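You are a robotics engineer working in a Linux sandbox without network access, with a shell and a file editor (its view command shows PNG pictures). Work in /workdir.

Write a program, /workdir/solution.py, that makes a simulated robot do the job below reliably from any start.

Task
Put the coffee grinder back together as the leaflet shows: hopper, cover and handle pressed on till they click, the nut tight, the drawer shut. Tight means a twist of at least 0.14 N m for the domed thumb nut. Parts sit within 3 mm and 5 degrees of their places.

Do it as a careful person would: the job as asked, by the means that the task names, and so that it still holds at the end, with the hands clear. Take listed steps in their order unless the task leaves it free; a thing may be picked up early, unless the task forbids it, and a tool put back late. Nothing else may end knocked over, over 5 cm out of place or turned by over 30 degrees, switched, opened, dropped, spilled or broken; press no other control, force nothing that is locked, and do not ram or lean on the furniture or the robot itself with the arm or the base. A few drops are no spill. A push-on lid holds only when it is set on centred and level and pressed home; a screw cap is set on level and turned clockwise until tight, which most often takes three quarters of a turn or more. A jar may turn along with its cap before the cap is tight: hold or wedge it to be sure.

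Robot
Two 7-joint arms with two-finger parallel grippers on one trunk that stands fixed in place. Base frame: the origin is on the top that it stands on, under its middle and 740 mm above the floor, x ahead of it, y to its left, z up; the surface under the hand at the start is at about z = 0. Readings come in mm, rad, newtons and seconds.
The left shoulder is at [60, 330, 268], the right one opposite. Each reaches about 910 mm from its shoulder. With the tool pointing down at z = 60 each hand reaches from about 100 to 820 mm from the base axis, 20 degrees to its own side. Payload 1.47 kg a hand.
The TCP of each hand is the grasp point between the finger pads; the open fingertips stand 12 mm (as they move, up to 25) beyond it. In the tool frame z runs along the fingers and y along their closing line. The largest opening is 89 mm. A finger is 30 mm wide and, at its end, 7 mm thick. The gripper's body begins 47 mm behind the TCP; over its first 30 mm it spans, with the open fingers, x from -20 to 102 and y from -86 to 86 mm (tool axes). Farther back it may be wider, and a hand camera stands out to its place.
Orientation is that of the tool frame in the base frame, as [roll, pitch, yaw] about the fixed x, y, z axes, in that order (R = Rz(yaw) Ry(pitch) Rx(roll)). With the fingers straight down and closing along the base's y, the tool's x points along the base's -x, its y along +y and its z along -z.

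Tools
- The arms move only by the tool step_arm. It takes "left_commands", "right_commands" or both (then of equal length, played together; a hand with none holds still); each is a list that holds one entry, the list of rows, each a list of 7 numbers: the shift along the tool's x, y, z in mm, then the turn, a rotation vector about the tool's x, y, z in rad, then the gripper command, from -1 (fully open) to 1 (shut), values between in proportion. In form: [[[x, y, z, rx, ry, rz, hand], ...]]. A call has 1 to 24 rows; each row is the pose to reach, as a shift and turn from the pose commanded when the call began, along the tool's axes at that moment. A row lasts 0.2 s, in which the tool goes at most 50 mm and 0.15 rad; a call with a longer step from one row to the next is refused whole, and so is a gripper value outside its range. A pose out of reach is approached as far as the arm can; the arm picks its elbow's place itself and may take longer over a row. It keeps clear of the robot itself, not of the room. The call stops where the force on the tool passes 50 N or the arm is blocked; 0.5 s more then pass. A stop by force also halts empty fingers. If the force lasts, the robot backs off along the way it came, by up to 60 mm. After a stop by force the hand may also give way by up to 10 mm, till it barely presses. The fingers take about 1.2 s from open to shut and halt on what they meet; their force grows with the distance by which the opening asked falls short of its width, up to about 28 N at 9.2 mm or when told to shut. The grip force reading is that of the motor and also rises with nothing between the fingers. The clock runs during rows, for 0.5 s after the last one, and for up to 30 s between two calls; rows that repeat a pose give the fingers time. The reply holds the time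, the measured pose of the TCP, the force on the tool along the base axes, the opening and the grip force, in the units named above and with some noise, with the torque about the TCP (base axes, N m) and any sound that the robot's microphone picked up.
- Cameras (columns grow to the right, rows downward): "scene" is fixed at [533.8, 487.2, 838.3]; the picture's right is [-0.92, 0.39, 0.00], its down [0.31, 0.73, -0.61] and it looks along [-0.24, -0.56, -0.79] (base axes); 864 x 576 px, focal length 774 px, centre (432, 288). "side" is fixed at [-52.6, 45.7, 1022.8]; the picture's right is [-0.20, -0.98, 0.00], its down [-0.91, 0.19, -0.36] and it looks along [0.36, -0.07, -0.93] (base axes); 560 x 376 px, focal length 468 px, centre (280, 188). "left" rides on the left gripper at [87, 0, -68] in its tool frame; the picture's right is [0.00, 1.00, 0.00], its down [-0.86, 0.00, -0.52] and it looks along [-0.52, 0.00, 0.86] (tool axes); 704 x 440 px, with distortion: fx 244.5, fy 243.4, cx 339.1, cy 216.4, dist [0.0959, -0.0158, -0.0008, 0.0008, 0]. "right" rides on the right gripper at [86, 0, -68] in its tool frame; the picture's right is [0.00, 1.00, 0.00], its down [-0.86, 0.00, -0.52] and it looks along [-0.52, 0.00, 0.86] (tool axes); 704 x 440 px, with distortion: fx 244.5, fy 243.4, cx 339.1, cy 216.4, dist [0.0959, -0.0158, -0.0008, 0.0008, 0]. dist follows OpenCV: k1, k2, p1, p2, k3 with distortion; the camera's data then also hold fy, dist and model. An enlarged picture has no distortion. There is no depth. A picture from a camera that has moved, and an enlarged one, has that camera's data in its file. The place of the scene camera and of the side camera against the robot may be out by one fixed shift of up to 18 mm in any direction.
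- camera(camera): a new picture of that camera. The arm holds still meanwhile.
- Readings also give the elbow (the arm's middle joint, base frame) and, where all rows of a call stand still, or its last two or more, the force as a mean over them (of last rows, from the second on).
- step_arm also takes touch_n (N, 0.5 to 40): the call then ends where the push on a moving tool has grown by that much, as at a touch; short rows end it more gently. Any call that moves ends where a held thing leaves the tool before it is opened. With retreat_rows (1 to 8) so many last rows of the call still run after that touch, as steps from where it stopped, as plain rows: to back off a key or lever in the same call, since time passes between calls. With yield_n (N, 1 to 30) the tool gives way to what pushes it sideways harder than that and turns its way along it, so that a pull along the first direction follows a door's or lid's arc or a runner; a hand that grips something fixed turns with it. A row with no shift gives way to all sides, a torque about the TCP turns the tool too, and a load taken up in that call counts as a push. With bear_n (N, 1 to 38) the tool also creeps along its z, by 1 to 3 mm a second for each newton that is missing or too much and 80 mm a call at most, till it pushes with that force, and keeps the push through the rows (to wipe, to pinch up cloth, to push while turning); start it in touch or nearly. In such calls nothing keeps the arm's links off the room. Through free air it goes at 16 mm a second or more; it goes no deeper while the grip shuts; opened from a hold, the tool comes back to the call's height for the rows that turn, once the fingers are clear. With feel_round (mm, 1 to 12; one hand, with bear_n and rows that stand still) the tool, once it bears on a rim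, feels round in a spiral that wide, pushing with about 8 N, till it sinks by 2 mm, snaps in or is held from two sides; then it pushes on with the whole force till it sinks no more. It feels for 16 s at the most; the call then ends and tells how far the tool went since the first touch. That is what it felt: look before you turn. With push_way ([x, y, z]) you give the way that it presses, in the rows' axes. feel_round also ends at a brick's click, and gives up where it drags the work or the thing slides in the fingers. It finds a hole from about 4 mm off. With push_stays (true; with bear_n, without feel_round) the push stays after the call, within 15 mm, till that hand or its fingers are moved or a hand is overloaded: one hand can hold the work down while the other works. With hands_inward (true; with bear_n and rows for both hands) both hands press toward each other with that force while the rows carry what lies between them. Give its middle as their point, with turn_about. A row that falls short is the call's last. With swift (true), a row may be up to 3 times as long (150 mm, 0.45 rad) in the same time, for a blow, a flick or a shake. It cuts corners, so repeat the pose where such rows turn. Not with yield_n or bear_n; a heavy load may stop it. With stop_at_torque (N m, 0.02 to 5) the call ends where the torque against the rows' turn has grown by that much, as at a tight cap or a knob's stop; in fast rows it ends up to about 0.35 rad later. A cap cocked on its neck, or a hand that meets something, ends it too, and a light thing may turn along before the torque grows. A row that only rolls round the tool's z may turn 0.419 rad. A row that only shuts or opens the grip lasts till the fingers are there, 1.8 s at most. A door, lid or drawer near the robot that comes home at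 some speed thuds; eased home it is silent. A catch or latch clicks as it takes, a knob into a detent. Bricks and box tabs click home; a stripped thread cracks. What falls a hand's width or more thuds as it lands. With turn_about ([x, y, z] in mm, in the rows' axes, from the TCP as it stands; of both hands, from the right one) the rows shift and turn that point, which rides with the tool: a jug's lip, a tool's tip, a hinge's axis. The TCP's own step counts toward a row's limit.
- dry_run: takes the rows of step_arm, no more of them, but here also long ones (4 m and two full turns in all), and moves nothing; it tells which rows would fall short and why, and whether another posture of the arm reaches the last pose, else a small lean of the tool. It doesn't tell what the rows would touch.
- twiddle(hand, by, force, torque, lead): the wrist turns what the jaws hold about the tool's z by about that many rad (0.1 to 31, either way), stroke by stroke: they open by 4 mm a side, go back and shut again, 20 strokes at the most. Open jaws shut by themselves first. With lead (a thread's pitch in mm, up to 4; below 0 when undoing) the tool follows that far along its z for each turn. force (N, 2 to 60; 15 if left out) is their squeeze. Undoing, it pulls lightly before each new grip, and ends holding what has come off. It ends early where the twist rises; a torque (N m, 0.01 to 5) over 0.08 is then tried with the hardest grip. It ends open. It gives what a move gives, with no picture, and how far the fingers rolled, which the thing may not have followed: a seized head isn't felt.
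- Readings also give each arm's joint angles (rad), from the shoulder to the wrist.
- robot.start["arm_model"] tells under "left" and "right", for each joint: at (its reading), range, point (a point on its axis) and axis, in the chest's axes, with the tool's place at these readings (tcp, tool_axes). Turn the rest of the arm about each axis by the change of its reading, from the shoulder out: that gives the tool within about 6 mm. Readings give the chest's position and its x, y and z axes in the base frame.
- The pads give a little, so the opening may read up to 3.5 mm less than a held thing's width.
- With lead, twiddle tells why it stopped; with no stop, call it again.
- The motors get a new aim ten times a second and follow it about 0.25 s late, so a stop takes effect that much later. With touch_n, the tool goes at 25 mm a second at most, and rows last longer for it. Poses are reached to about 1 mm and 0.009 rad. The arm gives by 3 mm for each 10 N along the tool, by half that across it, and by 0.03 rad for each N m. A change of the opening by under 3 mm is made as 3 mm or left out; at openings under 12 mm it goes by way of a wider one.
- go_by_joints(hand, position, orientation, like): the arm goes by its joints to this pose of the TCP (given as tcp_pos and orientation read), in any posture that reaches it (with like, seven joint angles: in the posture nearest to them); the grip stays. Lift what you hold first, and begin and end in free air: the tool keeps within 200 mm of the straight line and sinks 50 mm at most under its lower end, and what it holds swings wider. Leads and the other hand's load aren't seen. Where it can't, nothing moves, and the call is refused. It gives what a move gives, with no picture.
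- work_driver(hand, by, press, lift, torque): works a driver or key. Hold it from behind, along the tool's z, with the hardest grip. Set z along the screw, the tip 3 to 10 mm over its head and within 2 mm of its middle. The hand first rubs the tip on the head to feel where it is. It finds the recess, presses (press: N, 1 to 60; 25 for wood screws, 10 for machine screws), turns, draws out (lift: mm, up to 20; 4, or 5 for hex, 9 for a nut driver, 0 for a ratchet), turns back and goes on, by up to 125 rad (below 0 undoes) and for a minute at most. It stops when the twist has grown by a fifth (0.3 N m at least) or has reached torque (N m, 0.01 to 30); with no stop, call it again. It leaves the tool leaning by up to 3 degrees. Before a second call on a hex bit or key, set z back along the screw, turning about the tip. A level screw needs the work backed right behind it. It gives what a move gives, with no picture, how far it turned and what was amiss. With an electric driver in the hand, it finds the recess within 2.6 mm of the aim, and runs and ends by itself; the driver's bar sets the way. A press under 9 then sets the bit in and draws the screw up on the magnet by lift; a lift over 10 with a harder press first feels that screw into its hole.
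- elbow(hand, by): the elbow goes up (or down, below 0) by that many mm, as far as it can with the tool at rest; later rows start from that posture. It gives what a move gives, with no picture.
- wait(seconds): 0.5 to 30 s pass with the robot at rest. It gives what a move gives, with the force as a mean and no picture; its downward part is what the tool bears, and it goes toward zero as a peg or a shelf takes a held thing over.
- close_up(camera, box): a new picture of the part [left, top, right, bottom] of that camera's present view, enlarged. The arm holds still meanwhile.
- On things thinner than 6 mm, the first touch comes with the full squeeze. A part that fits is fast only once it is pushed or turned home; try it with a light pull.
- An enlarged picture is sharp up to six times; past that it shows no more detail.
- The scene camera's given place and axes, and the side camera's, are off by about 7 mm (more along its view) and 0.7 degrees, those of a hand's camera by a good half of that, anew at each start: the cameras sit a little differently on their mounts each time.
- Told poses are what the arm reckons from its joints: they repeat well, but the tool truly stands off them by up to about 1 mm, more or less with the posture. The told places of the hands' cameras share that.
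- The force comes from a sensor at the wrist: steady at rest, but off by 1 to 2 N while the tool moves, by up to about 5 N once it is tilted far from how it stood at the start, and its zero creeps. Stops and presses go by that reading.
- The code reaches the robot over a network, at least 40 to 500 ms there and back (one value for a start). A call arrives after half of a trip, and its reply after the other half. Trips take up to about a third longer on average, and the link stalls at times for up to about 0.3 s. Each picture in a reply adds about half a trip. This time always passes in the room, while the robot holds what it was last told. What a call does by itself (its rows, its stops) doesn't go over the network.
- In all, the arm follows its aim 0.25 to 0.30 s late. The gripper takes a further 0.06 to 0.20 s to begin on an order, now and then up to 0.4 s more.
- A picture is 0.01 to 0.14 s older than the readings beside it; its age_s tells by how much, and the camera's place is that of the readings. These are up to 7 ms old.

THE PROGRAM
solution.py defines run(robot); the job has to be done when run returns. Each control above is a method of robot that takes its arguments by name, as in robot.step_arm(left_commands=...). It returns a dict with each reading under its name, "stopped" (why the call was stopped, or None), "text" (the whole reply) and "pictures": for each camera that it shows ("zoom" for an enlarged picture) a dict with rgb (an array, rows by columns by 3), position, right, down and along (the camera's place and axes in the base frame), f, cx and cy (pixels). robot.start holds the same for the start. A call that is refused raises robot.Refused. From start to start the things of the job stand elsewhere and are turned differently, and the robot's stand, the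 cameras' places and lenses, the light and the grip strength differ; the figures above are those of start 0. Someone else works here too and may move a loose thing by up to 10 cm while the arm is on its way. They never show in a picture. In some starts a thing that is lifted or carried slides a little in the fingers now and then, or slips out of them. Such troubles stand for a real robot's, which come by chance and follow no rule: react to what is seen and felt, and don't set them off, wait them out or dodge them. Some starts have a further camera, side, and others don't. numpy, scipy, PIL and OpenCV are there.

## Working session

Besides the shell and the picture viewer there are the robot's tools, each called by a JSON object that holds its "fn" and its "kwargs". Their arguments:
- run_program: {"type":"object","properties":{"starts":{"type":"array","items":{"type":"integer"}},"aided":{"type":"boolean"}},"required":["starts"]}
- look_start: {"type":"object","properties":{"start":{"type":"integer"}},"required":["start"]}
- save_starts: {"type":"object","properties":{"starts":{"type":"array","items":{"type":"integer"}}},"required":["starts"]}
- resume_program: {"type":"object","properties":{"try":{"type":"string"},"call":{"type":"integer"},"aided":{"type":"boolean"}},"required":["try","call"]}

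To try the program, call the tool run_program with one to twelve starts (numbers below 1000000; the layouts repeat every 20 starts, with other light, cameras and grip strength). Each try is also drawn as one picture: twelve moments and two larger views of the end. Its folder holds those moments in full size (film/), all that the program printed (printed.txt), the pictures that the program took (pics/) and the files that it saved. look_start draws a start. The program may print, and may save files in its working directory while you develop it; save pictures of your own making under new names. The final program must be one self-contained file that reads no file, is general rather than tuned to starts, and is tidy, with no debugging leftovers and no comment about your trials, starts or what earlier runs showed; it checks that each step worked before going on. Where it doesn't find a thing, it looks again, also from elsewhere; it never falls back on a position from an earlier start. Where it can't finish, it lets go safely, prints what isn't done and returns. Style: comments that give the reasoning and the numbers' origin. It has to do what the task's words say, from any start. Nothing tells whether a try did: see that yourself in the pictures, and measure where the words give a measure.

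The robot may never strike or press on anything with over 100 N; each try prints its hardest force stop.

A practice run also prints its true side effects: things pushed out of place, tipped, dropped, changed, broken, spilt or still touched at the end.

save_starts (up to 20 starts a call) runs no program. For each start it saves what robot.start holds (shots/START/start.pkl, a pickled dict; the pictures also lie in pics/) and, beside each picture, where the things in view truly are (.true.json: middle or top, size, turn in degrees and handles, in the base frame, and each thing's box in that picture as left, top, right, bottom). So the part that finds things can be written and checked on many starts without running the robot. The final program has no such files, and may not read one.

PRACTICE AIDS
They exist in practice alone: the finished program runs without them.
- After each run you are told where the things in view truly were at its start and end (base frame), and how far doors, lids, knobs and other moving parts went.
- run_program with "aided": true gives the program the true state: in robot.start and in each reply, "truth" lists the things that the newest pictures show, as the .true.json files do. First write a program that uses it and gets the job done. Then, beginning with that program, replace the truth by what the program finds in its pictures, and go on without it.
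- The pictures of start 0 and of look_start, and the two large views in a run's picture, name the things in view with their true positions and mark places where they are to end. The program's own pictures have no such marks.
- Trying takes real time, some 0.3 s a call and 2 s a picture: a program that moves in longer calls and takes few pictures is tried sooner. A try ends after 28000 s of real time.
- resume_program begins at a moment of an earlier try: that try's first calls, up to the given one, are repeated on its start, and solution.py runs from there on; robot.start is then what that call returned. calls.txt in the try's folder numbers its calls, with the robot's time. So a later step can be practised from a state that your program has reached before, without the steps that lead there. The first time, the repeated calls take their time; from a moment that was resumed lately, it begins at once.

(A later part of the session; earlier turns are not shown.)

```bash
            print("Not done:", ", ".join(name for name, _ in steps[i:]))
            return
        print("Done:", name)
E
cat > dev/dtail.py <<'E'


# ---- dev only
import pickle, time, os, sys, traceback
np.set_printoptions(suppress=True,precision=2,linewidth=200)
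def desc(T): return f"{T[:3,3].round(1)} y{math.degrees(yaw_of(T)):.1f} t{math.degrees(tilt_of(T)):.1f}"
BYNAME={n:p.shape for n,p in PARTS.items()}; BYNAME.update(fixtures=FIXTURES,housing=HOUSING,runway=Job.RUNWAY)
NAME={id(s):n for n,s in BYNAME.items()}
TRUE={'grounds drawer':'drawer','burr ring':'ring','burr spindle':'spindle','knurled collar':'collar','fibre washer':'washer','grinder crank':'crank','bean hopper':'hopper','hopper cover':'cover','domed thumb nut':'nut','crank handle':'handle','grinder housing':'housing'}
def packed(v): return dict(scale=v.scale,jpg=cv2.imencode('.jpg',v.rgb,[1,97])[1],focal=v.focal,centre=v.centre,tool=v.tool,gap=2*(v.fingers[0].lo[1]+2),told=v.mount.told,true=v.mount.true)
def draw(view,items,w=520,gamma=0.75):
    im=np.ascontiguousarray(view.rgb[:,:,::-1]); im=(255*(im/255.)**gamma).astype(np.uint8)
    k=w/im.shape[1]; im=cv2.resize(im,None,fx=k,fy=k,interpolation=cv2.INTER_AREA)
    for n,(shape,T) in enumerate(items):
        P,_=shape.edges(apply(inv(T),view.camera[:3,3])); P=apply(T,P); P=P[view.shows(P)]
        for u in (view.project(P)+0.5)*k-0.5: cv2.circle(im,(int(u[0]*8),int(u[1]*8)),7,[(0,255,0),(255,0,255),(255,255,0)][n%3],-1,cv2.LINE_AA,3)
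    return im
G=dict(n=0,t=0,truth={},t0=time.time(),job=None,views=[],show=0)
def log(*a): print(f"[{G['n']} {G['t']:.0f}s]",*a,flush=True)
class Proxy:
    def __init__(s,robot,start): s._r=robot; s.start=start; s.Refused=robot.Refused
    def __getattr__(s,k):
        f=getattr(s._r,k)
        def g(**kw):
            try: r=f(**kw)
            except s.Refused as e: log('REFUSED',k,str(e)[:200]); raise
            G['n']+=1; G['t']=r.get('time',G['t'])
            for t in r.get('truth') or []:
                if t['name'] in TRUE: G['truth'][TRUE[t['name']]]=(G['n'],t)
            if r.get('heard'): log('HEARD',r['heard'])
            if r.get('stopped') and 'as much as was asked' not in r['stopped']: log('STOP',k,r['stopped'][:160])
            if k=='twiddle': log('twiddle',r.get('fingers rolled'),r.get('strokes'),r['left_tcp_pos'],r['left_ft_force'],r['left_torque'],r['left_finger_gap'],r['left_joint angles'][6],'R',r['right_ft_force'],r['text'].split('strokes')[-1][:300])
            return r
        return g
def tr(name):
    if name in G['truth'] and G['truth'][name][0]>G['n']-12:
        t=G['truth'][name][1]; return f"TRUE {t['centre']} y{t.get('yaw')} t{t.get('tilt',0)}"
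    return ''
_fit=fit
def fit(shape,T,views,freedom,reach,others=(),finest=1.5):
    T2,s=_fit(shape,T,views,freedom,reach,others,finest); who=sys._getframe(1).f_code.co_name
    if who=='fit_freely': who=sys._getframe(2).f_code.co_name
    if who not in('matches','<genexpr>'):
        n=NAME[id(shape)]; d=apply(T2,shape.middle)-apply(T,shape.middle)
        log(' fit',who,n,f'{s:.2f}',apply(T2,shape.middle).round(1),f'y{math.degrees(yaw_of(T2)):.1f} t{math.degrees(tilt_of(T2)):.1f}','moved',d.round(1),f'{math.degrees(norm(rotvec(inv(T)@T2))):.1f}deg',tr(n))
        if views and (who!='calibrate' or reach==14) and who!='levelled':
            G['show']+=1; cv2.imwrite(f"show_{G['n']:04d}_{G['show']:03d}_{n}.jpg",np.hstack([draw(v,[(shape,T2)]) for v in views[:3]]))
            pickle.dump(dict(views=[packed(v) for v in views],name=n,T=T,T2=T2,freedom=freedom,reach=reach,others=[(NAME[id(s)],P) for s,P in others],bench=G['job'].room.bench),open(f"show_{G['n']:04d}_{G['show']:03d}_{n}.pkl",'wb'))
    return T2,s
def hook(cls,name,before=None,after=None):
    f=getattr(cls,name)
    def g(self,*a,**k):
        if before: before(self,*a,**k)
        r=f(self,*a,**k)
        if after: after(self,r,*a,**k)
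        return r
    setattr(cls,name,g)
hook(Handling,'matches',after=lambda s,r,sv,n,th: log(' matches',n,th,[(round(float(a),2),apply(T,PARTS[n].shape.middle).round().tolist(),round(math.degrees(tilt_of(T)))) for a,T in r[:3]]))
hook(Handling,'survey',after=lambda s,r,c: pickle.dump(dict(views=[packed(v) for v in r.views],centres=c,others={n:P for n,(_,P) in s.things.items()},bench=s.room.bench),open(f"survey_{G['n']:04d}.pkl",'wb')))
hook(Handling,'pick',before=lambda s,n,g: log('pick',n,f'lean {g.lean:.2f} cost {g.cost:.1f} gap {g.gap:.0f} w {g.width}',g.pose[:3,3]),after=lambda s,r,n,g: log(' gap',s.hand.gap))
hook(Handling,'put_down',before=lambda s,g: log('put_down',desc(g)))
hook(Handling,'check_load',after=lambda s,r: log(' load',desc(s.held[1].pose@s.hand.load[1]),s.hand.gap,tr(s.held[0])))
hook(Handling,'feed',after=lambda s,r,a,b,*x,**k: log(' fed',s.held[0],((s.hand.T@s.hand.load[1])[:3,3]-b[:3,3]).round(1)))
hook(Hand,'random_route',after=lambda s,r,*a: log(' random route',s.side,r and len(r)))
hook(Hand,'resting_force',after=lambda s,r: log('  force',s.T[:3,3].round(1),r))
hook(Hand,'line',after=lambda s,r,*a,**k: k.get('rest')==2 and log('  push',s.T[:3,3].round(1),s.force))
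hook(Job,'calibrate',after=lambda s,r: log('mount',desc(inv(s.hand.mount.told)@s.hand.mount.true)))
hook(Job,'see_spindle',after=lambda s,r: log('spindle tip',s.spindle_tip()-s.on_axis(205.3),desc(s.pose('spindle')),tr('spindle')))
def save(job,tag):
    job.robot.wait(seconds=0.5); h=job.hand
    pickle.dump(dict(start=job.robot.start,call=G['n'],things={n:(NAME[id(s)],T) for n,(s,T) in job.things.items()},bench=job.room.bench,true=h.mount.true,asked=(h.asked_gap,job.helper.asked_gap),
        extra={k:v for k,v in job.__dict__.items() if k in('last_seen','clicked')}),open(f'ck_{tag}.pkl','wb'))
    log('CHECKPOINT',tag,f"real {time.time()-G['t0']:.0f} cpu {time.process_time():.0f}")
def restore(robot,path):
    d=pickle.load(open('/workdir/runs/'+path,'rb')); G['n']=d['call']
    job=Job(Proxy(robot,d['start'])); h=job.hand; h.read(robot.start); job.helper.read(robot.start)
    job.things.update({n:(BYNAME[s],T) for n,(s,T) in d['things'].items()}); job.room.bench=d['bench']
    h.mount.true=d['true']; h.asked_gap,job.helper.asked_gap=d['asked']; job.__dict__.update(d['extra'])
    return job
def run(robot):
    job=G['job']=restore(robot,RESUME) if RESUME else Job(Proxy(robot,robot.start))
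    first=int(RESUME.split('ck_')[1][:-4])+1 if RESUME else 0
    for i,(name,step) in enumerate(job.steps()):
        if first<=i<=LAST:
            log('=====',name)
            if not job.attempt(step): log('NOT DONE',name); return
            save(job,i)
    log('FINISHED')
E
cat > dev/b.sh <<'E'
#!/bin/bash
# b.sh [resume-checkpoint|-] [last step]
cd /workdir; r=${1:--}; [ "$r" = - ] && r=None || r="'$r'"
(cat dev/p[1-7]*.py dev/dtail.py; echo "RESUME=$r; LAST=${2:-99}") > solution.py; python3 -m pyflakes solution.py 2>/dev/null; python3 -c "exec(open('solution.py').read())"
E
chmod +x dev/b.sh; dev/b.sh - 1; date
```

```text
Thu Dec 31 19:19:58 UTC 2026
```

{"fn": "run_program", "kwargs": {"starts": [0], "aided": true}}

```text
start 0: the program ran to its end; ended at 554 s after 332 calls; force stops 0; side effects: none; picture: runs/034_start0/film.png
truly, at the start (base frame, mm): grounds drawer middle [342.0, -329.0, 19.0], turned 88.0 degrees; burr ring middle [486.0, 87.0, 26.0], turned -170.0 degrees; burr spindle middle [475.0, -180.0, 86.0], turned -90.0 degrees; knurled collar middle [475.0, -250.0, 20.0], turned -90.0 degrees; fibre washer middle [415.0, -250.0, 20.0], turned -90.0 degrees; grinder crank middle [430.0, -324.0, 18.0], turned -95.0 degrees; bean hopper middle [217.0, -45.0, 32.0], turned 67.0 degrees; hopper cover middle [318.0, 223.0, 20.0], turned -85.0 degrees; domed thumb nut middle [402.0, -197.0, 20.0], turned -85.0 degrees; crank handle middle [507.0, 165.0, 27.0], turned -77.0 degrees; grinder housing middle [420.0, -55.0, 58.0], turned -90.0 degrees; coffee grinder work board middle [365.0, -55.0, 21.0], turned -90.0 degrees; coffee grinder leaflet middle [636.0, -199.0, 133.0], turned -89.0 degrees
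truly, at the end (base frame, mm): grounds drawer middle [404.0, -54.0, 39.0], turned -90.0 degrees; burr ring middle [486.0, 87.0, 26.0], turned -170.0 degrees; burr spindle middle [475.0, -180.0, 86.0], turned -90.0 degrees; knurled collar middle [475.0, -250.0, 20.0], turned -90.0 degrees; fibre washer middle [415.0, -250.0, 20.0], turned -90.0 degrees; grinder crank middle [430.0, -324.0, 18.0], turned -95.0 degrees; bean hopper middle [158.0, 84.0, 22.0], turned 129.0 degrees; hopper cover middle [318.0, 223.0, 20.0], turned -85.0 degrees; domed thumb nut middle [402.0, -197.0, 20.0], turned -85.0 degrees; crank handle middle [507.0, 165.0, 27.0], turned -77.0 degrees; grinder housing middle [421.0, -54.0, 58.0], turned -90.0 degrees; coffee grinder work board middle [365.0, -55.0, 21.0], turned -90.0 degrees; coffee grinder leaflet middle [636.0, -199.0, 133.0], turned -89.0 degrees
263 436s]  load [ 0.1 -1.7 -0.1] y0.0 t1.1 69.9 TRUE [293.0, -56.0, 70.0] y-90.0 t1
[269 444s]   force [283.1 -53.4  49.5] [-0.5 -1.  -0.5]
[271 448s]   force [292.9 -54.   49.9] [-0.8 -0.7  0.6]
[278 456s]   force [292.  -53.6  48.5] [-0.5 -1.2 -0.4]
[280 467s]  fed drawer [ 2.8 -0.1 -0.6]
[289 479s]  fit look_closely drawer 0.20 [343.9 -54.8  35.9] y-0.5 t5.9 moved [-2.2  1.3 -1.6] 6.1deg TRUE [345.0, -54.0, 38.0] y-90.0 t6
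[289 479s]  matches drawer True [(0.23, [337.0, -77.0, 30.0], 173), (0.23, [341.0, -33.0, 26.0], 178), (0.16, [338.0, -77.0, 32.0], 7)]
[289 479s]  fit look_closely drawer 0.19 [337.4 -78.4  33.2] y90.1 t174.8 moved [ 0.  -1.1  2.9] 3.4deg TRUE [345.0, -54.0, 38.0] y-90.0 t6
[289 479s]  fit look_closely drawer 0.13 [340.7 -33.   25.9] y-91.0 t176.3 moved [-0.2 -0.5 -0.2] 2.7deg TRUE [345.0, -54.0, 38.0] y-90.0 t6
[295 488s]  matches drawer True [(0.35, [344.0, -55.0, 35.0], 7), (0.22, [347.0, -53.0, 30.0], 175), (0.05, [339.0, -44.0, 46.0], 83)]
[301 504s]  fit look_closely drawer 0.22 [344.  -55.1  36.5] y-0.9 t6.7 moved [-0.2 -0.2  1.8] 0.2deg TRUE [345.0, -54.0, 38.0] y-90.0 t6
[301 504s]  matches drawer True [(0.31, [361.0, -55.0, 34.0], 175), (0.29, [344.0, -55.0, 36.0], 6), (0.25, [338.0, -79.0, 33.0], 174)]
[301 504s]  fit look_closely drawer 0.24 [360.5 -55.   34.5] y179.5 t175.1 moved [-0.3 -0.1  0.3] 0.6deg TRUE [345.0, -54.0, 38.0] y-90.0 t6
[301 504s]  fit look_closely drawer 0.22 [343.9 -55.1  36.5] y-0.9 t6.6 moved [-0.2 -0.   0.1] 0.3deg TRUE [345.0, -54.0, 38.0] y-90.0 t6
Trying again: the drawer is not in its opening
[309 516s]  fit look_closely drawer 0.12 [363.8 -57.   31. ] y178.7 t176.4 moved [ 3.3 -2.  -3.4] 5.2deg TRUE [345.0, -54.0, 38.0] y-90.0 t6
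[309 516s]  matches drawer True [(0.34, [344.0, -55.0, 37.0], 6), (0.25, [361.0, -56.0, 39.0], 9), (0.24, [345.0, -55.0, 34.0], 175)]
[309 516s]  fit look_closely drawer 0.26 [344.4 -55.2  36.4] y-0.3 t5.6 moved [ 0.   0.1 -0.1] 0.3deg TRUE [345.0, -54.0, 38.0] y-90.0 t6
[309 516s]  fit look_closely drawer 0.19 [361.7 -55.6  38.6] y179.3 t8.1 moved [ 0.4  0.  -0.6] 0.6deg TRUE [345.0, -54.0, 38.0] y-90.0 t6
[325 544s]  fit see_housing housing 0.40 [421.1 -55.7  57.5] y-0.1 t0.0 moved [1.4 0.3 0. ] 0.0deg TRUE [421.0, -54.0, 58.0] y-90.0 t0
[331 552s]  fit look_closely drawer 0.29 [402.8 -55.7  39.6] y-0.7 t1.6 moved [0.5 0.3 0.6] 1.7deg TRUE [404.0, -54.0, 39.0] y-90.0 t0
[331 552s]  matches drawer True []
[332 554s] CHECKPOINT 1 real 776 cpu 105
[332 554s] FINISHED
```

```bash
cd /workdir; ls; ls dev; wc -l dev/p*.py dev/dtail.py; cat dev/b.sh; cat runs/034_start0/printed.txt | head -150
```

```text
dev
pics
runs
shots
solution.py
start0
v
005_start15.pkl
006_start12.pkl
b.sh
base.py
cal0.py
dtail.py
dv.py
e1.py
e10.py
e11.py
e12.py
e13.py
e14.py
e15.py
e16.py
e17.py
e18.py
e19.py
e2.py
e3.py
e4.py
e5.py
e6.py
e7.py
e8.py
e9.py
ecommon.py
m13.pkl
meas.py
mk.sh
mont.py
old
p1_geometry.py
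p2_parts.py
p3_vision.py
p4_motion.py
p4b_search.py
p5_parts.py
p6_handling.py
p7_job.py
sh.sh
t1.py
t10.py
t11.py
t12.py
t13.py
t14.py
t2.py
t3.py
t4.py
t5.py
t6.py
t7.py
t8.py
t9.py
  239 dev/p1_geometry.py
   69 dev/p2_parts.py
  189 dev/p3_vision.py
  440 dev/p4_motion.py
  124 dev/p4b_search.py
   91 dev/p5_parts.py
  354 dev/p6_handling.py
  391 dev/p7_job.py
   88 dev/dtail.py
 1985 total
#!/bin/bash
# b.sh [resume-checkpoint|-] [last step]
cd /workdir; r=${1:--}; [ "$r" = - ] && r=None || r="'$r'"
(cat dev/p[1-7]*.py dev/dtail.py; echo "RESUME=$r; LAST=${2:-99}") > solution.py; python3 -m pyflakes solution.py 2>/dev/null; python3 -c "exec(open('solution.py').read())"
[0 0s] ===== finding the grinder
[8 11s]  fit find_housing housing 0.13 [419.5 -58.3  53.4] y0.1 t0.0 moved [-0.5 -0.3 -4.1] 0.1deg TRUE [420.0, -55.0, 58.0] y-90.0 t0
[21 29s]  fit calibrate housing 0.35 [419.7 -56.   57.5] y-0.1 t0.0 moved [0.2 2.3 0. ] 0.2deg TRUE [420.0, -55.0, 58.0] y-90.0 t0
[21 29s]  fit calibrate housing 0.35 [419.7 -55.9  57.5] y-0.0 t0.0 moved [0. 0. 0.] 0.1deg TRUE [420.0, -55.0, 58.0] y-90.0 t0
[21 29s]  fit calibrate housing 0.35 [419.7 -55.9  57.5] y-0.0 t0.0 moved [ 0. -0.  0.] 0.0deg TRUE [420.0, -55.0, 58.0] y-90.0 t0
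[21 29s]  fit calibrate housing 0.35 [419.6 -56.   57.5] y-0.1 t0.0 moved [-0. -0.  0.] 0.0deg TRUE [420.0, -55.0, 58.0] y-90.0 t0
[21 29s]  fit calibrate housing 0.35 [419.6 -56.   57.5] y-0.1 t0.0 moved [ 0. -0.  0.] 0.0deg TRUE [420.0, -55.0, 58.0] y-90.0 t0
[21 29s]  fit calibrate housing 0.35 [419.7 -56.   57.5] y-0.1 t0.0 moved [ 0. -0.  0.] 0.0deg TRUE [420.0, -55.0, 58.0] y-90.0 t0
[21 29s]  fit calibrate housing 0.35 [419.6 -56.   57.5] y-0.1 t0.0 moved [-0. -0.  0.] 0.0deg TRUE [420.0, -55.0, 58.0] y-90.0 t0
[21 29s] mount [ 0.6  3.7 -0.6] y0.1 t0.6
[64 86s]  matches hopper False [(0.31, [216.0, -46.0, 30.0], 0), (0.03, [312.0, -315.0, 26.0], 21), (0.02, [434.0, -320.0, 31.0], 20)]
[64 86s]  matches cover False [(0.24, [318.0, 222.0, 20.0], 3), (0.04, [488.0, 76.0, 33.0], 3), (0.04, [561.0, -32.0, 19.0], 4)]
[64 86s]  matches drawer False [(0.24, [342.0, -331.0, 16.0], 1), (0.18, [323.0, -331.0, 15.0], 3), (0.11, [228.0, -327.0, 23.0], 7)]
[64 86s]  matches ring False [(0.39, [486.0, 87.0, 26.0], 1), (0.05, [315.0, -387.0, 12.0], 1), (0.03, [507.0, 126.0, 27.0], 6)]
[64 86s]  matches crank False [(0.35, [430.0, -325.0, 17.0], 7), (0.16, [470.0, -293.0, 17.0], 10), (0.03, [202.0, -428.0, 10.0], 8)]
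[64 86s]  matches collar False [(0.42, [475.0, -251.0, 19.0], 3), (0.07, [398.0, -195.0, 17.0], 6)]
[64 86s]  matches handle False [(0.44, [507.0, 164.0, 26.0], 2), (0.05, [549.0, -147.0, 18.0], 5), (0.04, [105.0, -364.0, 22.0], 5)]
[64 86s]  matches washer False [(0.35, [415.0, -251.0, 19.0], 2), (0.11, [401.0, -199.0, 12.0], 17), (0.05, [217.0, 146.0, 7.0], 28)]
[64 86s]  matches nut False [(0.29, [402.0, -198.0, 18.0], 3), (0.07, [372.0, -180.0, 18.0], 5), (0.04, [102.0, -366.0, 18.0], 7)]
[65 118s] CHECKPOINT 0 real 160 cpu 36
[65 118s] ===== drawer
[71 127s]  fit look_closely drawer 0.27 [ 341.9 -330.2   17.4] y178.1 t0.5 moved [-0.1  0.9  1.4] 0.9deg TRUE [342.0, -329.0, 19.0] y88.0 t0
[71 127s]  matches drawer True [(0.32, [342.0, -331.0, 17.0], 1), (0.26, [342.0, -331.0, 14.0], 178), (0.23, [325.0, -330.0, 15.0], 176)]
[71 127s]  fit look_closely drawer 0.27 [ 341.9 -330.2   17.4] y178.2 t0.5 moved [0.  0.3 0.2] 0.2deg TRUE [342.0, -329.0, 19.0] y88.0 t0
[71 127s]  fit look_closely drawer 0.21 [ 341.7 -330.6   14.2] y179.3 t178.3 moved [-0.1 -0.  -0.1] 0.1deg TRUE [342.0, -329.0, 19.0] y88.0 t0
[77 136s]  fit look_closely hopper 0.22 [216.3 -45.8  30.6] y-0.0 t0.2 moved [-0.1 -0.2  0.2] 0.4deg TRUE [217.0, -45.0, 32.0] y67.0 t0
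[77 136s]  matches hopper True [(0.3, [216.0, -46.0, 31.0], 0), (0.05, [210.0, -36.0, 32.0], 20), (0.04, [215.0, -58.0, 38.0], 64)]
[77 136s]  fit look_closely hopper 0.22 [216.2 -45.8  30.6] y-0.0 t0.2 moved [ 0.  -0.1  0.1] 0.1deg TRUE [217.0, -45.0, 32.0] y67.0 t0
[77 136s]  fit look_closely hopper 0.03 [211.7 -36.9  30.1] y1.2 t15.2 moved [ 1.4 -0.5 -1.7] 4.9deg TRUE [217.0, -45.0, 32.0] y67.0 t0
[77 136s]  fit levelled hopper 0.19 [216.4 -46.1  31.5] y-0.0 t0.0 moved [ 0.2 -0.3 -0.1] 0.0deg TRUE [217.0, -45.0, 32.0] y67.0 t0
[77 136s] pick hopper lean 0.50 cost 3.0 gap 19 w 3.1 [-40.81 -17.77  63.4 ]
[81 145s]  fit pick hopper 0.30 [216.6 -46.   31.5] y-0.0 t0.0 moved [0.2 0.1 0. ] 0.0deg TRUE [217.0, -45.0, 32.0] y67.0 t0
[93 158s]  fit seen_in_hand hopper 0.30 [215.4 -45.3  32.9] y0.0 t0.7 moved [-1.1  0.1  0.5] 0.6deg TRUE [216.0, -44.0, 32.0] y69.0 t1
[94 160s]  gap 3.2
[94 160s] put_down [159.7  84.1   0. ] y60.0 t0.0
[97 163s]  fit seen_in_hand hopper 0.10 [160.4  84.1  65.5] y59.9 t1.6 moved [ 0.8 -0.4 -0.8] 1.7deg TRUE [158.0, 85.0, 65.0] y129.0 t0
[97 163s]  load [0. 0. 0.] y-0.0 t0.0 3.2 TRUE [158.0, 85.0, 65.0] y129.0 t0
[109 183s]  fit look_closely hopper 0.20 [157.   83.1  20.5] y60.0 t0.2 moved [-2.3 -0.5 -1.9] 0.3deg TRUE [158.0, 84.0, 22.0] y129.0 t0
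[109 183s]  matches hopper True [(0.28, [157.0, 83.0, 20.0], 0), (0.05, [144.0, 71.0, 19.0], 175), (0.05, [174.0, 87.0, 33.0], 66)]
[109 183s]  fit look_closely hopper 0.20 [157.   83.1  20.4] y-0.0 t0.2 moved [-0.  -0.1  0.1] 0.1deg TRUE [158.0, 84.0, 22.0] y129.0 t0
[109 183s]  fit look_closely hopper 0.02 [144.1  71.   18.5] y179.8 t174.9 moved [ 0.2 -0.  -0.1] 1.7deg TRUE [158.0, 84.0, 22.0] y129.0 t0
[120 198s]  matches hopper True [(0.33, [158.0, 83.0, 19.0], 0), (0.1, [148.0, 79.0, 29.0], 61), (0.08, [157.0, 94.0, 29.0], 61)]
[127 211s]  fit look_closely hopper 0.24 [157.1  83.1  20.7] y0.0 t0.1 moved [-0.5 -0.2  1.2] 0.1deg TRUE [158.0, 84.0, 22.0] y129.0 t0
[127 211s]  matches hopper True [(0.3, [157.0, 83.0, 21.0], 0), (0.1, [157.0, 92.0, 27.0], 58), (0.06, [147.0, 77.0, 32.0], 65)]
[127 211s]  fit look_closely hopper 0.24 [157.1  83.1  20.7] y0.0 t0.1 moved [-0.1 -0.   0.1] 0.1deg TRUE [158.0, 84.0, 22.0] y129.0 t0
[127 211s]  fit look_closely hopper 0.10 [156.9  91.7  26. ] y-90.3 t57.1 moved [-0.   0.2 -0.7] 0.8deg TRUE [158.0, 84.0, 22.0] y129.0 t0
[127 211s]  fit levelled hopper 0.18 [157.2  83.1  21.4] y0.0 t0.0 moved [ 0.1 -0.  -0.1] 0.0deg TRUE [158.0, 84.0, 22.0] y129.0 t0
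[127 211s] pick drawer lean 0.20 cost 1.9 gap 85 w 69 [18.76  0.   33.5 ]
[136 228s]  fit pick drawer 0.14 [ 341.1 -330.7   17.4] y178.2 t0.5 moved [-0.7 -0.5  0. ] 0.1deg TRUE [342.0, -329.0, 19.0] y88.0 t0
[146 240s]  fit seen_in_hand drawer 0.15 [ 341.  -331.8   19.4] y178.0 t0.2 moved [-0.4 -1.3  1.7] 0.7deg TRUE [342.0, -330.0, 19.0] y88.0 t0
[147 242s]  gap 69.9
[147 242s] put_down [265.  84.  10.] y0.0 t0.0
[152 251s]  fit seen_in_hand drawer 0.38 [299.3  84.   74.2] y0.0 t0.5 moved [-0.1 -0.3  0.2] 0.5deg TRUE [299.0, 85.0, 75.0] y-90.0 t1
[152 251s]  load [-0.7 -1.6 -1. ] y-0.0 t0.8 69.9 TRUE [299.0, 85.0, 75.0] y-90.0 t1
[164 268s]  fit look_closely drawer 0.30 [298.9  84.9  27.1] y-0.1 t0.6 moved [-0.8  0.5 -0.2] 0.5deg TRUE [300.0, 86.0, 29.0] y-90.0 t0
[164 268s]  matches drawer True [(0.36, [299.0, 85.0, 27.0], 0), (0.26, [318.0, 85.0, 24.0], 180), (0.25, [300.0, 85.0, 23.0], 179)]
[164 268s]  fit look_closely drawer 0.30 [298.9  84.9  27.1] y-0.1 t0.6 moved [0. 0. 0.] 0.2deg TRUE [300.0, 86.0, 29.0] y-90.0 t0
[164 268s]  fit look_closely drawer 0.17 [318.3  84.6  23.8] y179.7 t179.2 moved [ 0.1 -0.1  0.2] 0.6deg TRUE [300.0, 86.0, 29.0] y-90.0 t0
[164 268s] pick drawer lean 0.00 cost 0.8 gap 85 w 69 [20.    0.   30.52]
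[169 279s]  fit pick drawer 0.10 [299.9  85.6  27.1] y-0.1 t0.6 moved [1.  0.8 0. ] 0.0deg TRUE [300.0, 86.0, 29.0] y-90.0 t0
Trying again: the drawer is no longer where it was
[177 290s]  fit look_closely drawer 0.16 [299.7  84.6  26.3] y-0.5 t1.1 moved [ 0.8 -0.3 -0.9] 0.7deg TRUE [300.0, 86.0, 29.0] y-90.0 t0
[177 290s]  matches drawer True [(0.3, [300.0, 84.0, 23.0], 179), (0.29, [300.0, 85.0, 27.0], 1), (0.21, [318.0, 84.0, 23.0], 179)]
[177 290s]  fit look_closely drawer 0.29 [300.2  84.3  22.8] y-0.4 t178.9 moved [ 0.1 -0.2 -0.1] 0.3deg TRUE [300.0, 86.0, 29.0] y-90.0 t0
[177 290s]  fit look_closely drawer 0.18 [299.6  84.6  26.1] y-0.5 t1.1 moved [ 0.1 -0.3 -0.6] 0.9deg TRUE [300.0, 86.0, 29.0] y-90.0 t0
Trying again: there is no way to move the drawer to a free place
[185 302s]  fit look_closely drawer 0.17 [300.2  84.8  23.6] y-0.7 t178.8 moved [0.  0.5 0.8] 0.4deg TRUE [300.0, 86.0, 29.0] y-90.0 t0
[185 302s]  matches drawer True [(0.29, [299.0, 85.0, 27.0], 1), (0.25, [319.0, 85.0, 27.0], 1), (0.24, [300.0, 85.0, 23.0], 179)]
[185 302s]  fit look_closely drawer 0.16 [299.2  84.9  27. ] y-0.0 t0.4 moved [-0.  -0.1 -0.2] 0.3deg TRUE [300.0, 86.0, 29.0] y-90.0 t0
[185 302s]  fit look_closely drawer 0.19 [318.9  84.7  26.5] y179.6 t0.8 moved [ 0.1 -0.1 -0.1] 0.3deg TRUE [300.0, 86.0, 29.0] y-90.0 t0
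[191 310s]  matches drawer True [(0.39, [300.0, 85.0, 26.0], 1), (0.33, [300.0, 85.0, 23.0], 178), (0.2, [318.0, 85.0, 25.0], 3)]
[197 324s]  fit look_closely drawer 0.19 [299.3  85.   27. ] y-0.0 t0.8 moved [-0.2 -0.   0.6] 0.2deg TRUE [300.0, 86.0, 29.0] y-90.0 t0
[197 324s]  matches drawer True [(0.3, [299.0, 85.0, 27.0], 1), (0.26, [319.0, 85.0, 27.0], 0), (0.26, [299.0, 85.0, 26.0], 176)]
[197 324s]  fit look_closely drawer 0.18 [299.3  85.   27.1] y-0.0 t0.8 moved [-0.2 -0.  -0.2] 0.3deg TRUE [300.0, 86.0, 29.0] y-90.0 t0
[197 324s]  fit look_closely drawer 0.21 [319.   84.8  26.5] y179.7 t0.7 moved [-0.2 -0.2 -0.3] 0.6deg TRUE [300.0, 86.0, 29.0] y-90.0 t0
[197 324s] pick drawer lean 0.00 cost 0.6 gap 85 w 69 [20.    0.   30.52]
[199 330s]  fit pick drawer 0.27 [319.7  85.3  26.5] y-179.8 t0.7 moved [0.7 0.5 0. ] 0.5deg TRUE [300.0, 86.0, 29.0] y-90.0 t0
[211 344s]  fit seen_in_hand drawer 0.16 [320.5  85.7  36.4] y-179.9 t10.3 moved [0.6 0.3 9.3] 10.1deg TRUE [300.0, 86.0, 29.0] y-90.0 t0
[212 345s]  gap 69.9
[216 358s]  fit seen_in_hand drawer 0.27 [290.6 -55.   74.9] y-0.1 t9.8 moved [-0.6  0.3  7.6] 10.1deg TRUE [311.0, -55.0, 69.0] y90.0 t0
[216 358s]  load [-0.   0.6 -1.8] y-0.0 t0.2 69.9 TRUE [311.0, -55.0, 69.0] y90.0 t0
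Trying again: something lies before the housing
[218 362s] put_down [265.  84.  10.] y0.0 t0.0
[222 366s]  fit seen_in_hand drawer 0.24 [299.6  83.5  82.4] y0.0 t8.9 moved [-0.3 -0.4  8.6] 8.8deg TRUE [319.0, 84.0, 76.0] y90.0 t2
[222 366s]  load [-0.3  0.4 -1.7] y0.0 t1.2 69.9 TRUE [319.0, 84.0, 76.0] y90.0 t2
[235 386s]  fit look_closely drawer 0.17 [301.3  82.3  25.6] y0.2 t3.0 moved [ 1.5 -2.  -0.2] 2.8deg TRUE [319.0, 84.0, 29.0] y90.0 t0
[235 386s]  matches drawer True [(0.39, [320.0, 83.0, 27.0], 1), (0.35, [319.0, 83.0, 24.0], 178), (0.25, [302.0, 83.0, 23.0], 178)]
[235 386s]  fit look_closely drawer 0.26 [319.9  82.8  26.7] y-179.8 t0.9 moved [ 0.  -0.1 -0.1] 0.2deg TRUE [319.0, 84.0, 29.0] y90.0 t0
[235 386s]  fit look_closely drawer 0.31 [319.6  82.4  23.2] y-179.9 t179.0 moved [ 0.3 -0.4 -0.6] 1.8deg TRUE [319.0, 84.0, 29.0] y90.0 t0
Trying again: there is no way to move the drawer to a free place
[243 399s]  fit look_closely drawer 0.17 [319.2  83.1  24.7] y179.7 t177.2 moved [-0.4  0.7  1.5] 3.2deg TRUE [319.0, 84.0, 29.0] y90.0 t0
[243 399s]  matches drawer True [(0.38, [320.0, 83.0, 27.0], 1), (0.31, [319.0, 83.0, 25.0], 177), (0.24, [301.0, 83.0, 24.0], 178)]
[243 399s]  fit look_closely drawer 0.24 [319.8  83.2  27.4] y-179.9 t0.9 moved [ 0.1 -0.1  0. ] 0.4deg TRUE [319.0, 84.0, 29.0] y90.0 t0
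[243 399s]  fit look_closely drawer 0.17 [319.2  83.1  24.7] y179.8 t177.2 moved [-0.1 -0.  -0.1] 0.2deg TRUE [319.0, 84.0, 29.0] y90.0 t0
[243 399s] pick drawer lean 0.00 cost 0.7 gap 85 w 69 [20.    0.   30.52]
[247 407s]  fit pick drawer 0.19 [318.   82.8  27.4] y179.7 t0.9 moved [-1.7 -0.4  0. ] 0.4deg TRUE [319.0, 84.0, 29.0] y90.0 t0
[259 421s]  fit seen_in_hand drawer 0.16 [318.5  81.7  29.9] y179.7 t1.2 moved [-0.5 -1.1  2.2] 1.6deg TRUE [319.0, 83.0, 29.0] y90.0 t0
[260 423s]  gap 69.9
[263 436s]  fit seen_in_hand drawer 0.29 [293.  -56.5  70.9] y0.0 t2.8 moved [ 0.2 -0.8  2.8] 2.7deg TRUE [293.0, -56.0, 70.0] y-90.0 t1
[263 436s]  load [ 0.1 -1.7 -0.1] y0.0 t1.1 69.9 TRUE [293.0, -56.0, 70.0] y-90.0 t1
[269 444s]   force [283.1 -53.4  49.5] [-0.5 -1.  -0.5]
[271 448s]   force [292.9 -54.   49.9] [-0.8 -0.7  0.6]
[278 456s]   force [292.  -53.6  48.5] [-0.5 -1.2 -0.4]
[280 467s]  fed drawer [ 2.8 -0.1 -0.6]
[289 479s]  fit look_closely drawer 0.20 [343.9 -54.8  35.9] y-0.5 t5.9 moved [-2.2  1.3 -1.6] 6.1deg TRUE [345.0, -54.0, 38.0] y-90.0 t6
[289 479s]  matches drawer True [(0.23, [337.0, -77.0, 30.0], 173), (0.23, [341.0, -33.0, 26.0], 178), (0.16, [338.0, -77.0, 32.0], 7)]
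[289 479s]  fit look_closely drawer 0.19 [337.4 -78.4  33.2] y90.1 t174.8 moved [ 0.  -1.1  2.9] 3.4deg TRUE [345.0, -54.0, 38.0] y-90.0 t6
[289 479s]  fit look_closely drawer 0.13 [340.7 -33.   25.9] y-91.0 t176.3 moved [-0.2 -0.5 -0.2] 2.7deg TRUE [345.0, -54.0, 38.0] y-90.0 t6
[295 488s]  matches drawer True [(0.35, [344.0, -55.0, 35.0], 7), (0.22, [347.0, -53.0, 30.0], 175), (0.05, [339.0, -44.0, 46.0], 83)]
[301 504s]  fit look_closely drawer 0.22 [344.  -55.1  36.5] y-0.9 t6.7 moved [-0.2 -0.2  1.8] 0.2deg TRUE [345.0, -54.0, 38.0] y-90.0 t6
[301 504s]  matches drawer True [(0.31, [361.0, -55.0, 34.0], 175), (0.29, [344.0, -55.0, 36.0], 6), (0.25, [338.0, -79.0, 33.0], 174)]
[301 504s]  fit look_closely drawer 0.24 [360.5 -55.   34.5] y179.5 t175.1 moved [-0.3 -0.1  0.3] 0.6deg TRUE [345.0, -54.0, 38.0] y-90.0 t6
[301 504s]  fit look_closely drawer 0.22 [343.9 -55.1  36.5] y-0.9 t6.6 moved [-0.2 -0.   0.1] 0.3deg TRUE [345.0, -54.0, 38.0] y-90.0 t6
Trying again: the drawer is not in its opening
[309 516s]  fit look_closely drawer 0.12 [363.8 -57.   31. ] y178.7 t176.4 moved [ 3.3 -2.  -3.4] 5.2deg TRUE [345.0, -54.0, 38.0] y-90.0 t6
[309 516s]  matches drawer True [(0.34, [344.0, -55.0, 37.0], 6), (0.25, [361.0, -56.0, 39.0], 9), (0.24, [345.0, -55.0, 34.0], 175)]
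[309 516s]  fit look_closely drawer 0.26 [344.4 -55.2  36.4] y-0.3 t5.6 moved [ 0.   0.1 -0.1] 0.3deg TRUE [345.0, -54.0, 38.0] y-90.0 t6
[309 516s]  fit look_closely drawer 0.19 [361.7 -55.6  38.6] y179.3 t8.1 moved [ 0.4  0.  -0.6] 0.6deg TRUE [345.0, -54.0, 38.0] y-90.0 t6
[325 544s]  fit see_housing housing 0.40 [421.1 -55.7  57.5] y-0.1 t0.0 moved [1.4 0.3 0. ] 0.0deg TRUE [421.0, -54.0, 58.0] y-90.0 t0
[331 552s]  fit look_closely drawer 0.29 [402.8 -55.7  39.6] y-0.7 t1.6 moved [0.5 0.3 0.6] 1.7deg TRUE [404.0, -54.0, 39.0] y-90.0 t0
[331 552s]  matches drawer True []
[332 554s] CHECKPOINT 1 real 776 cpu 105
[332 554s] FINISHED
```

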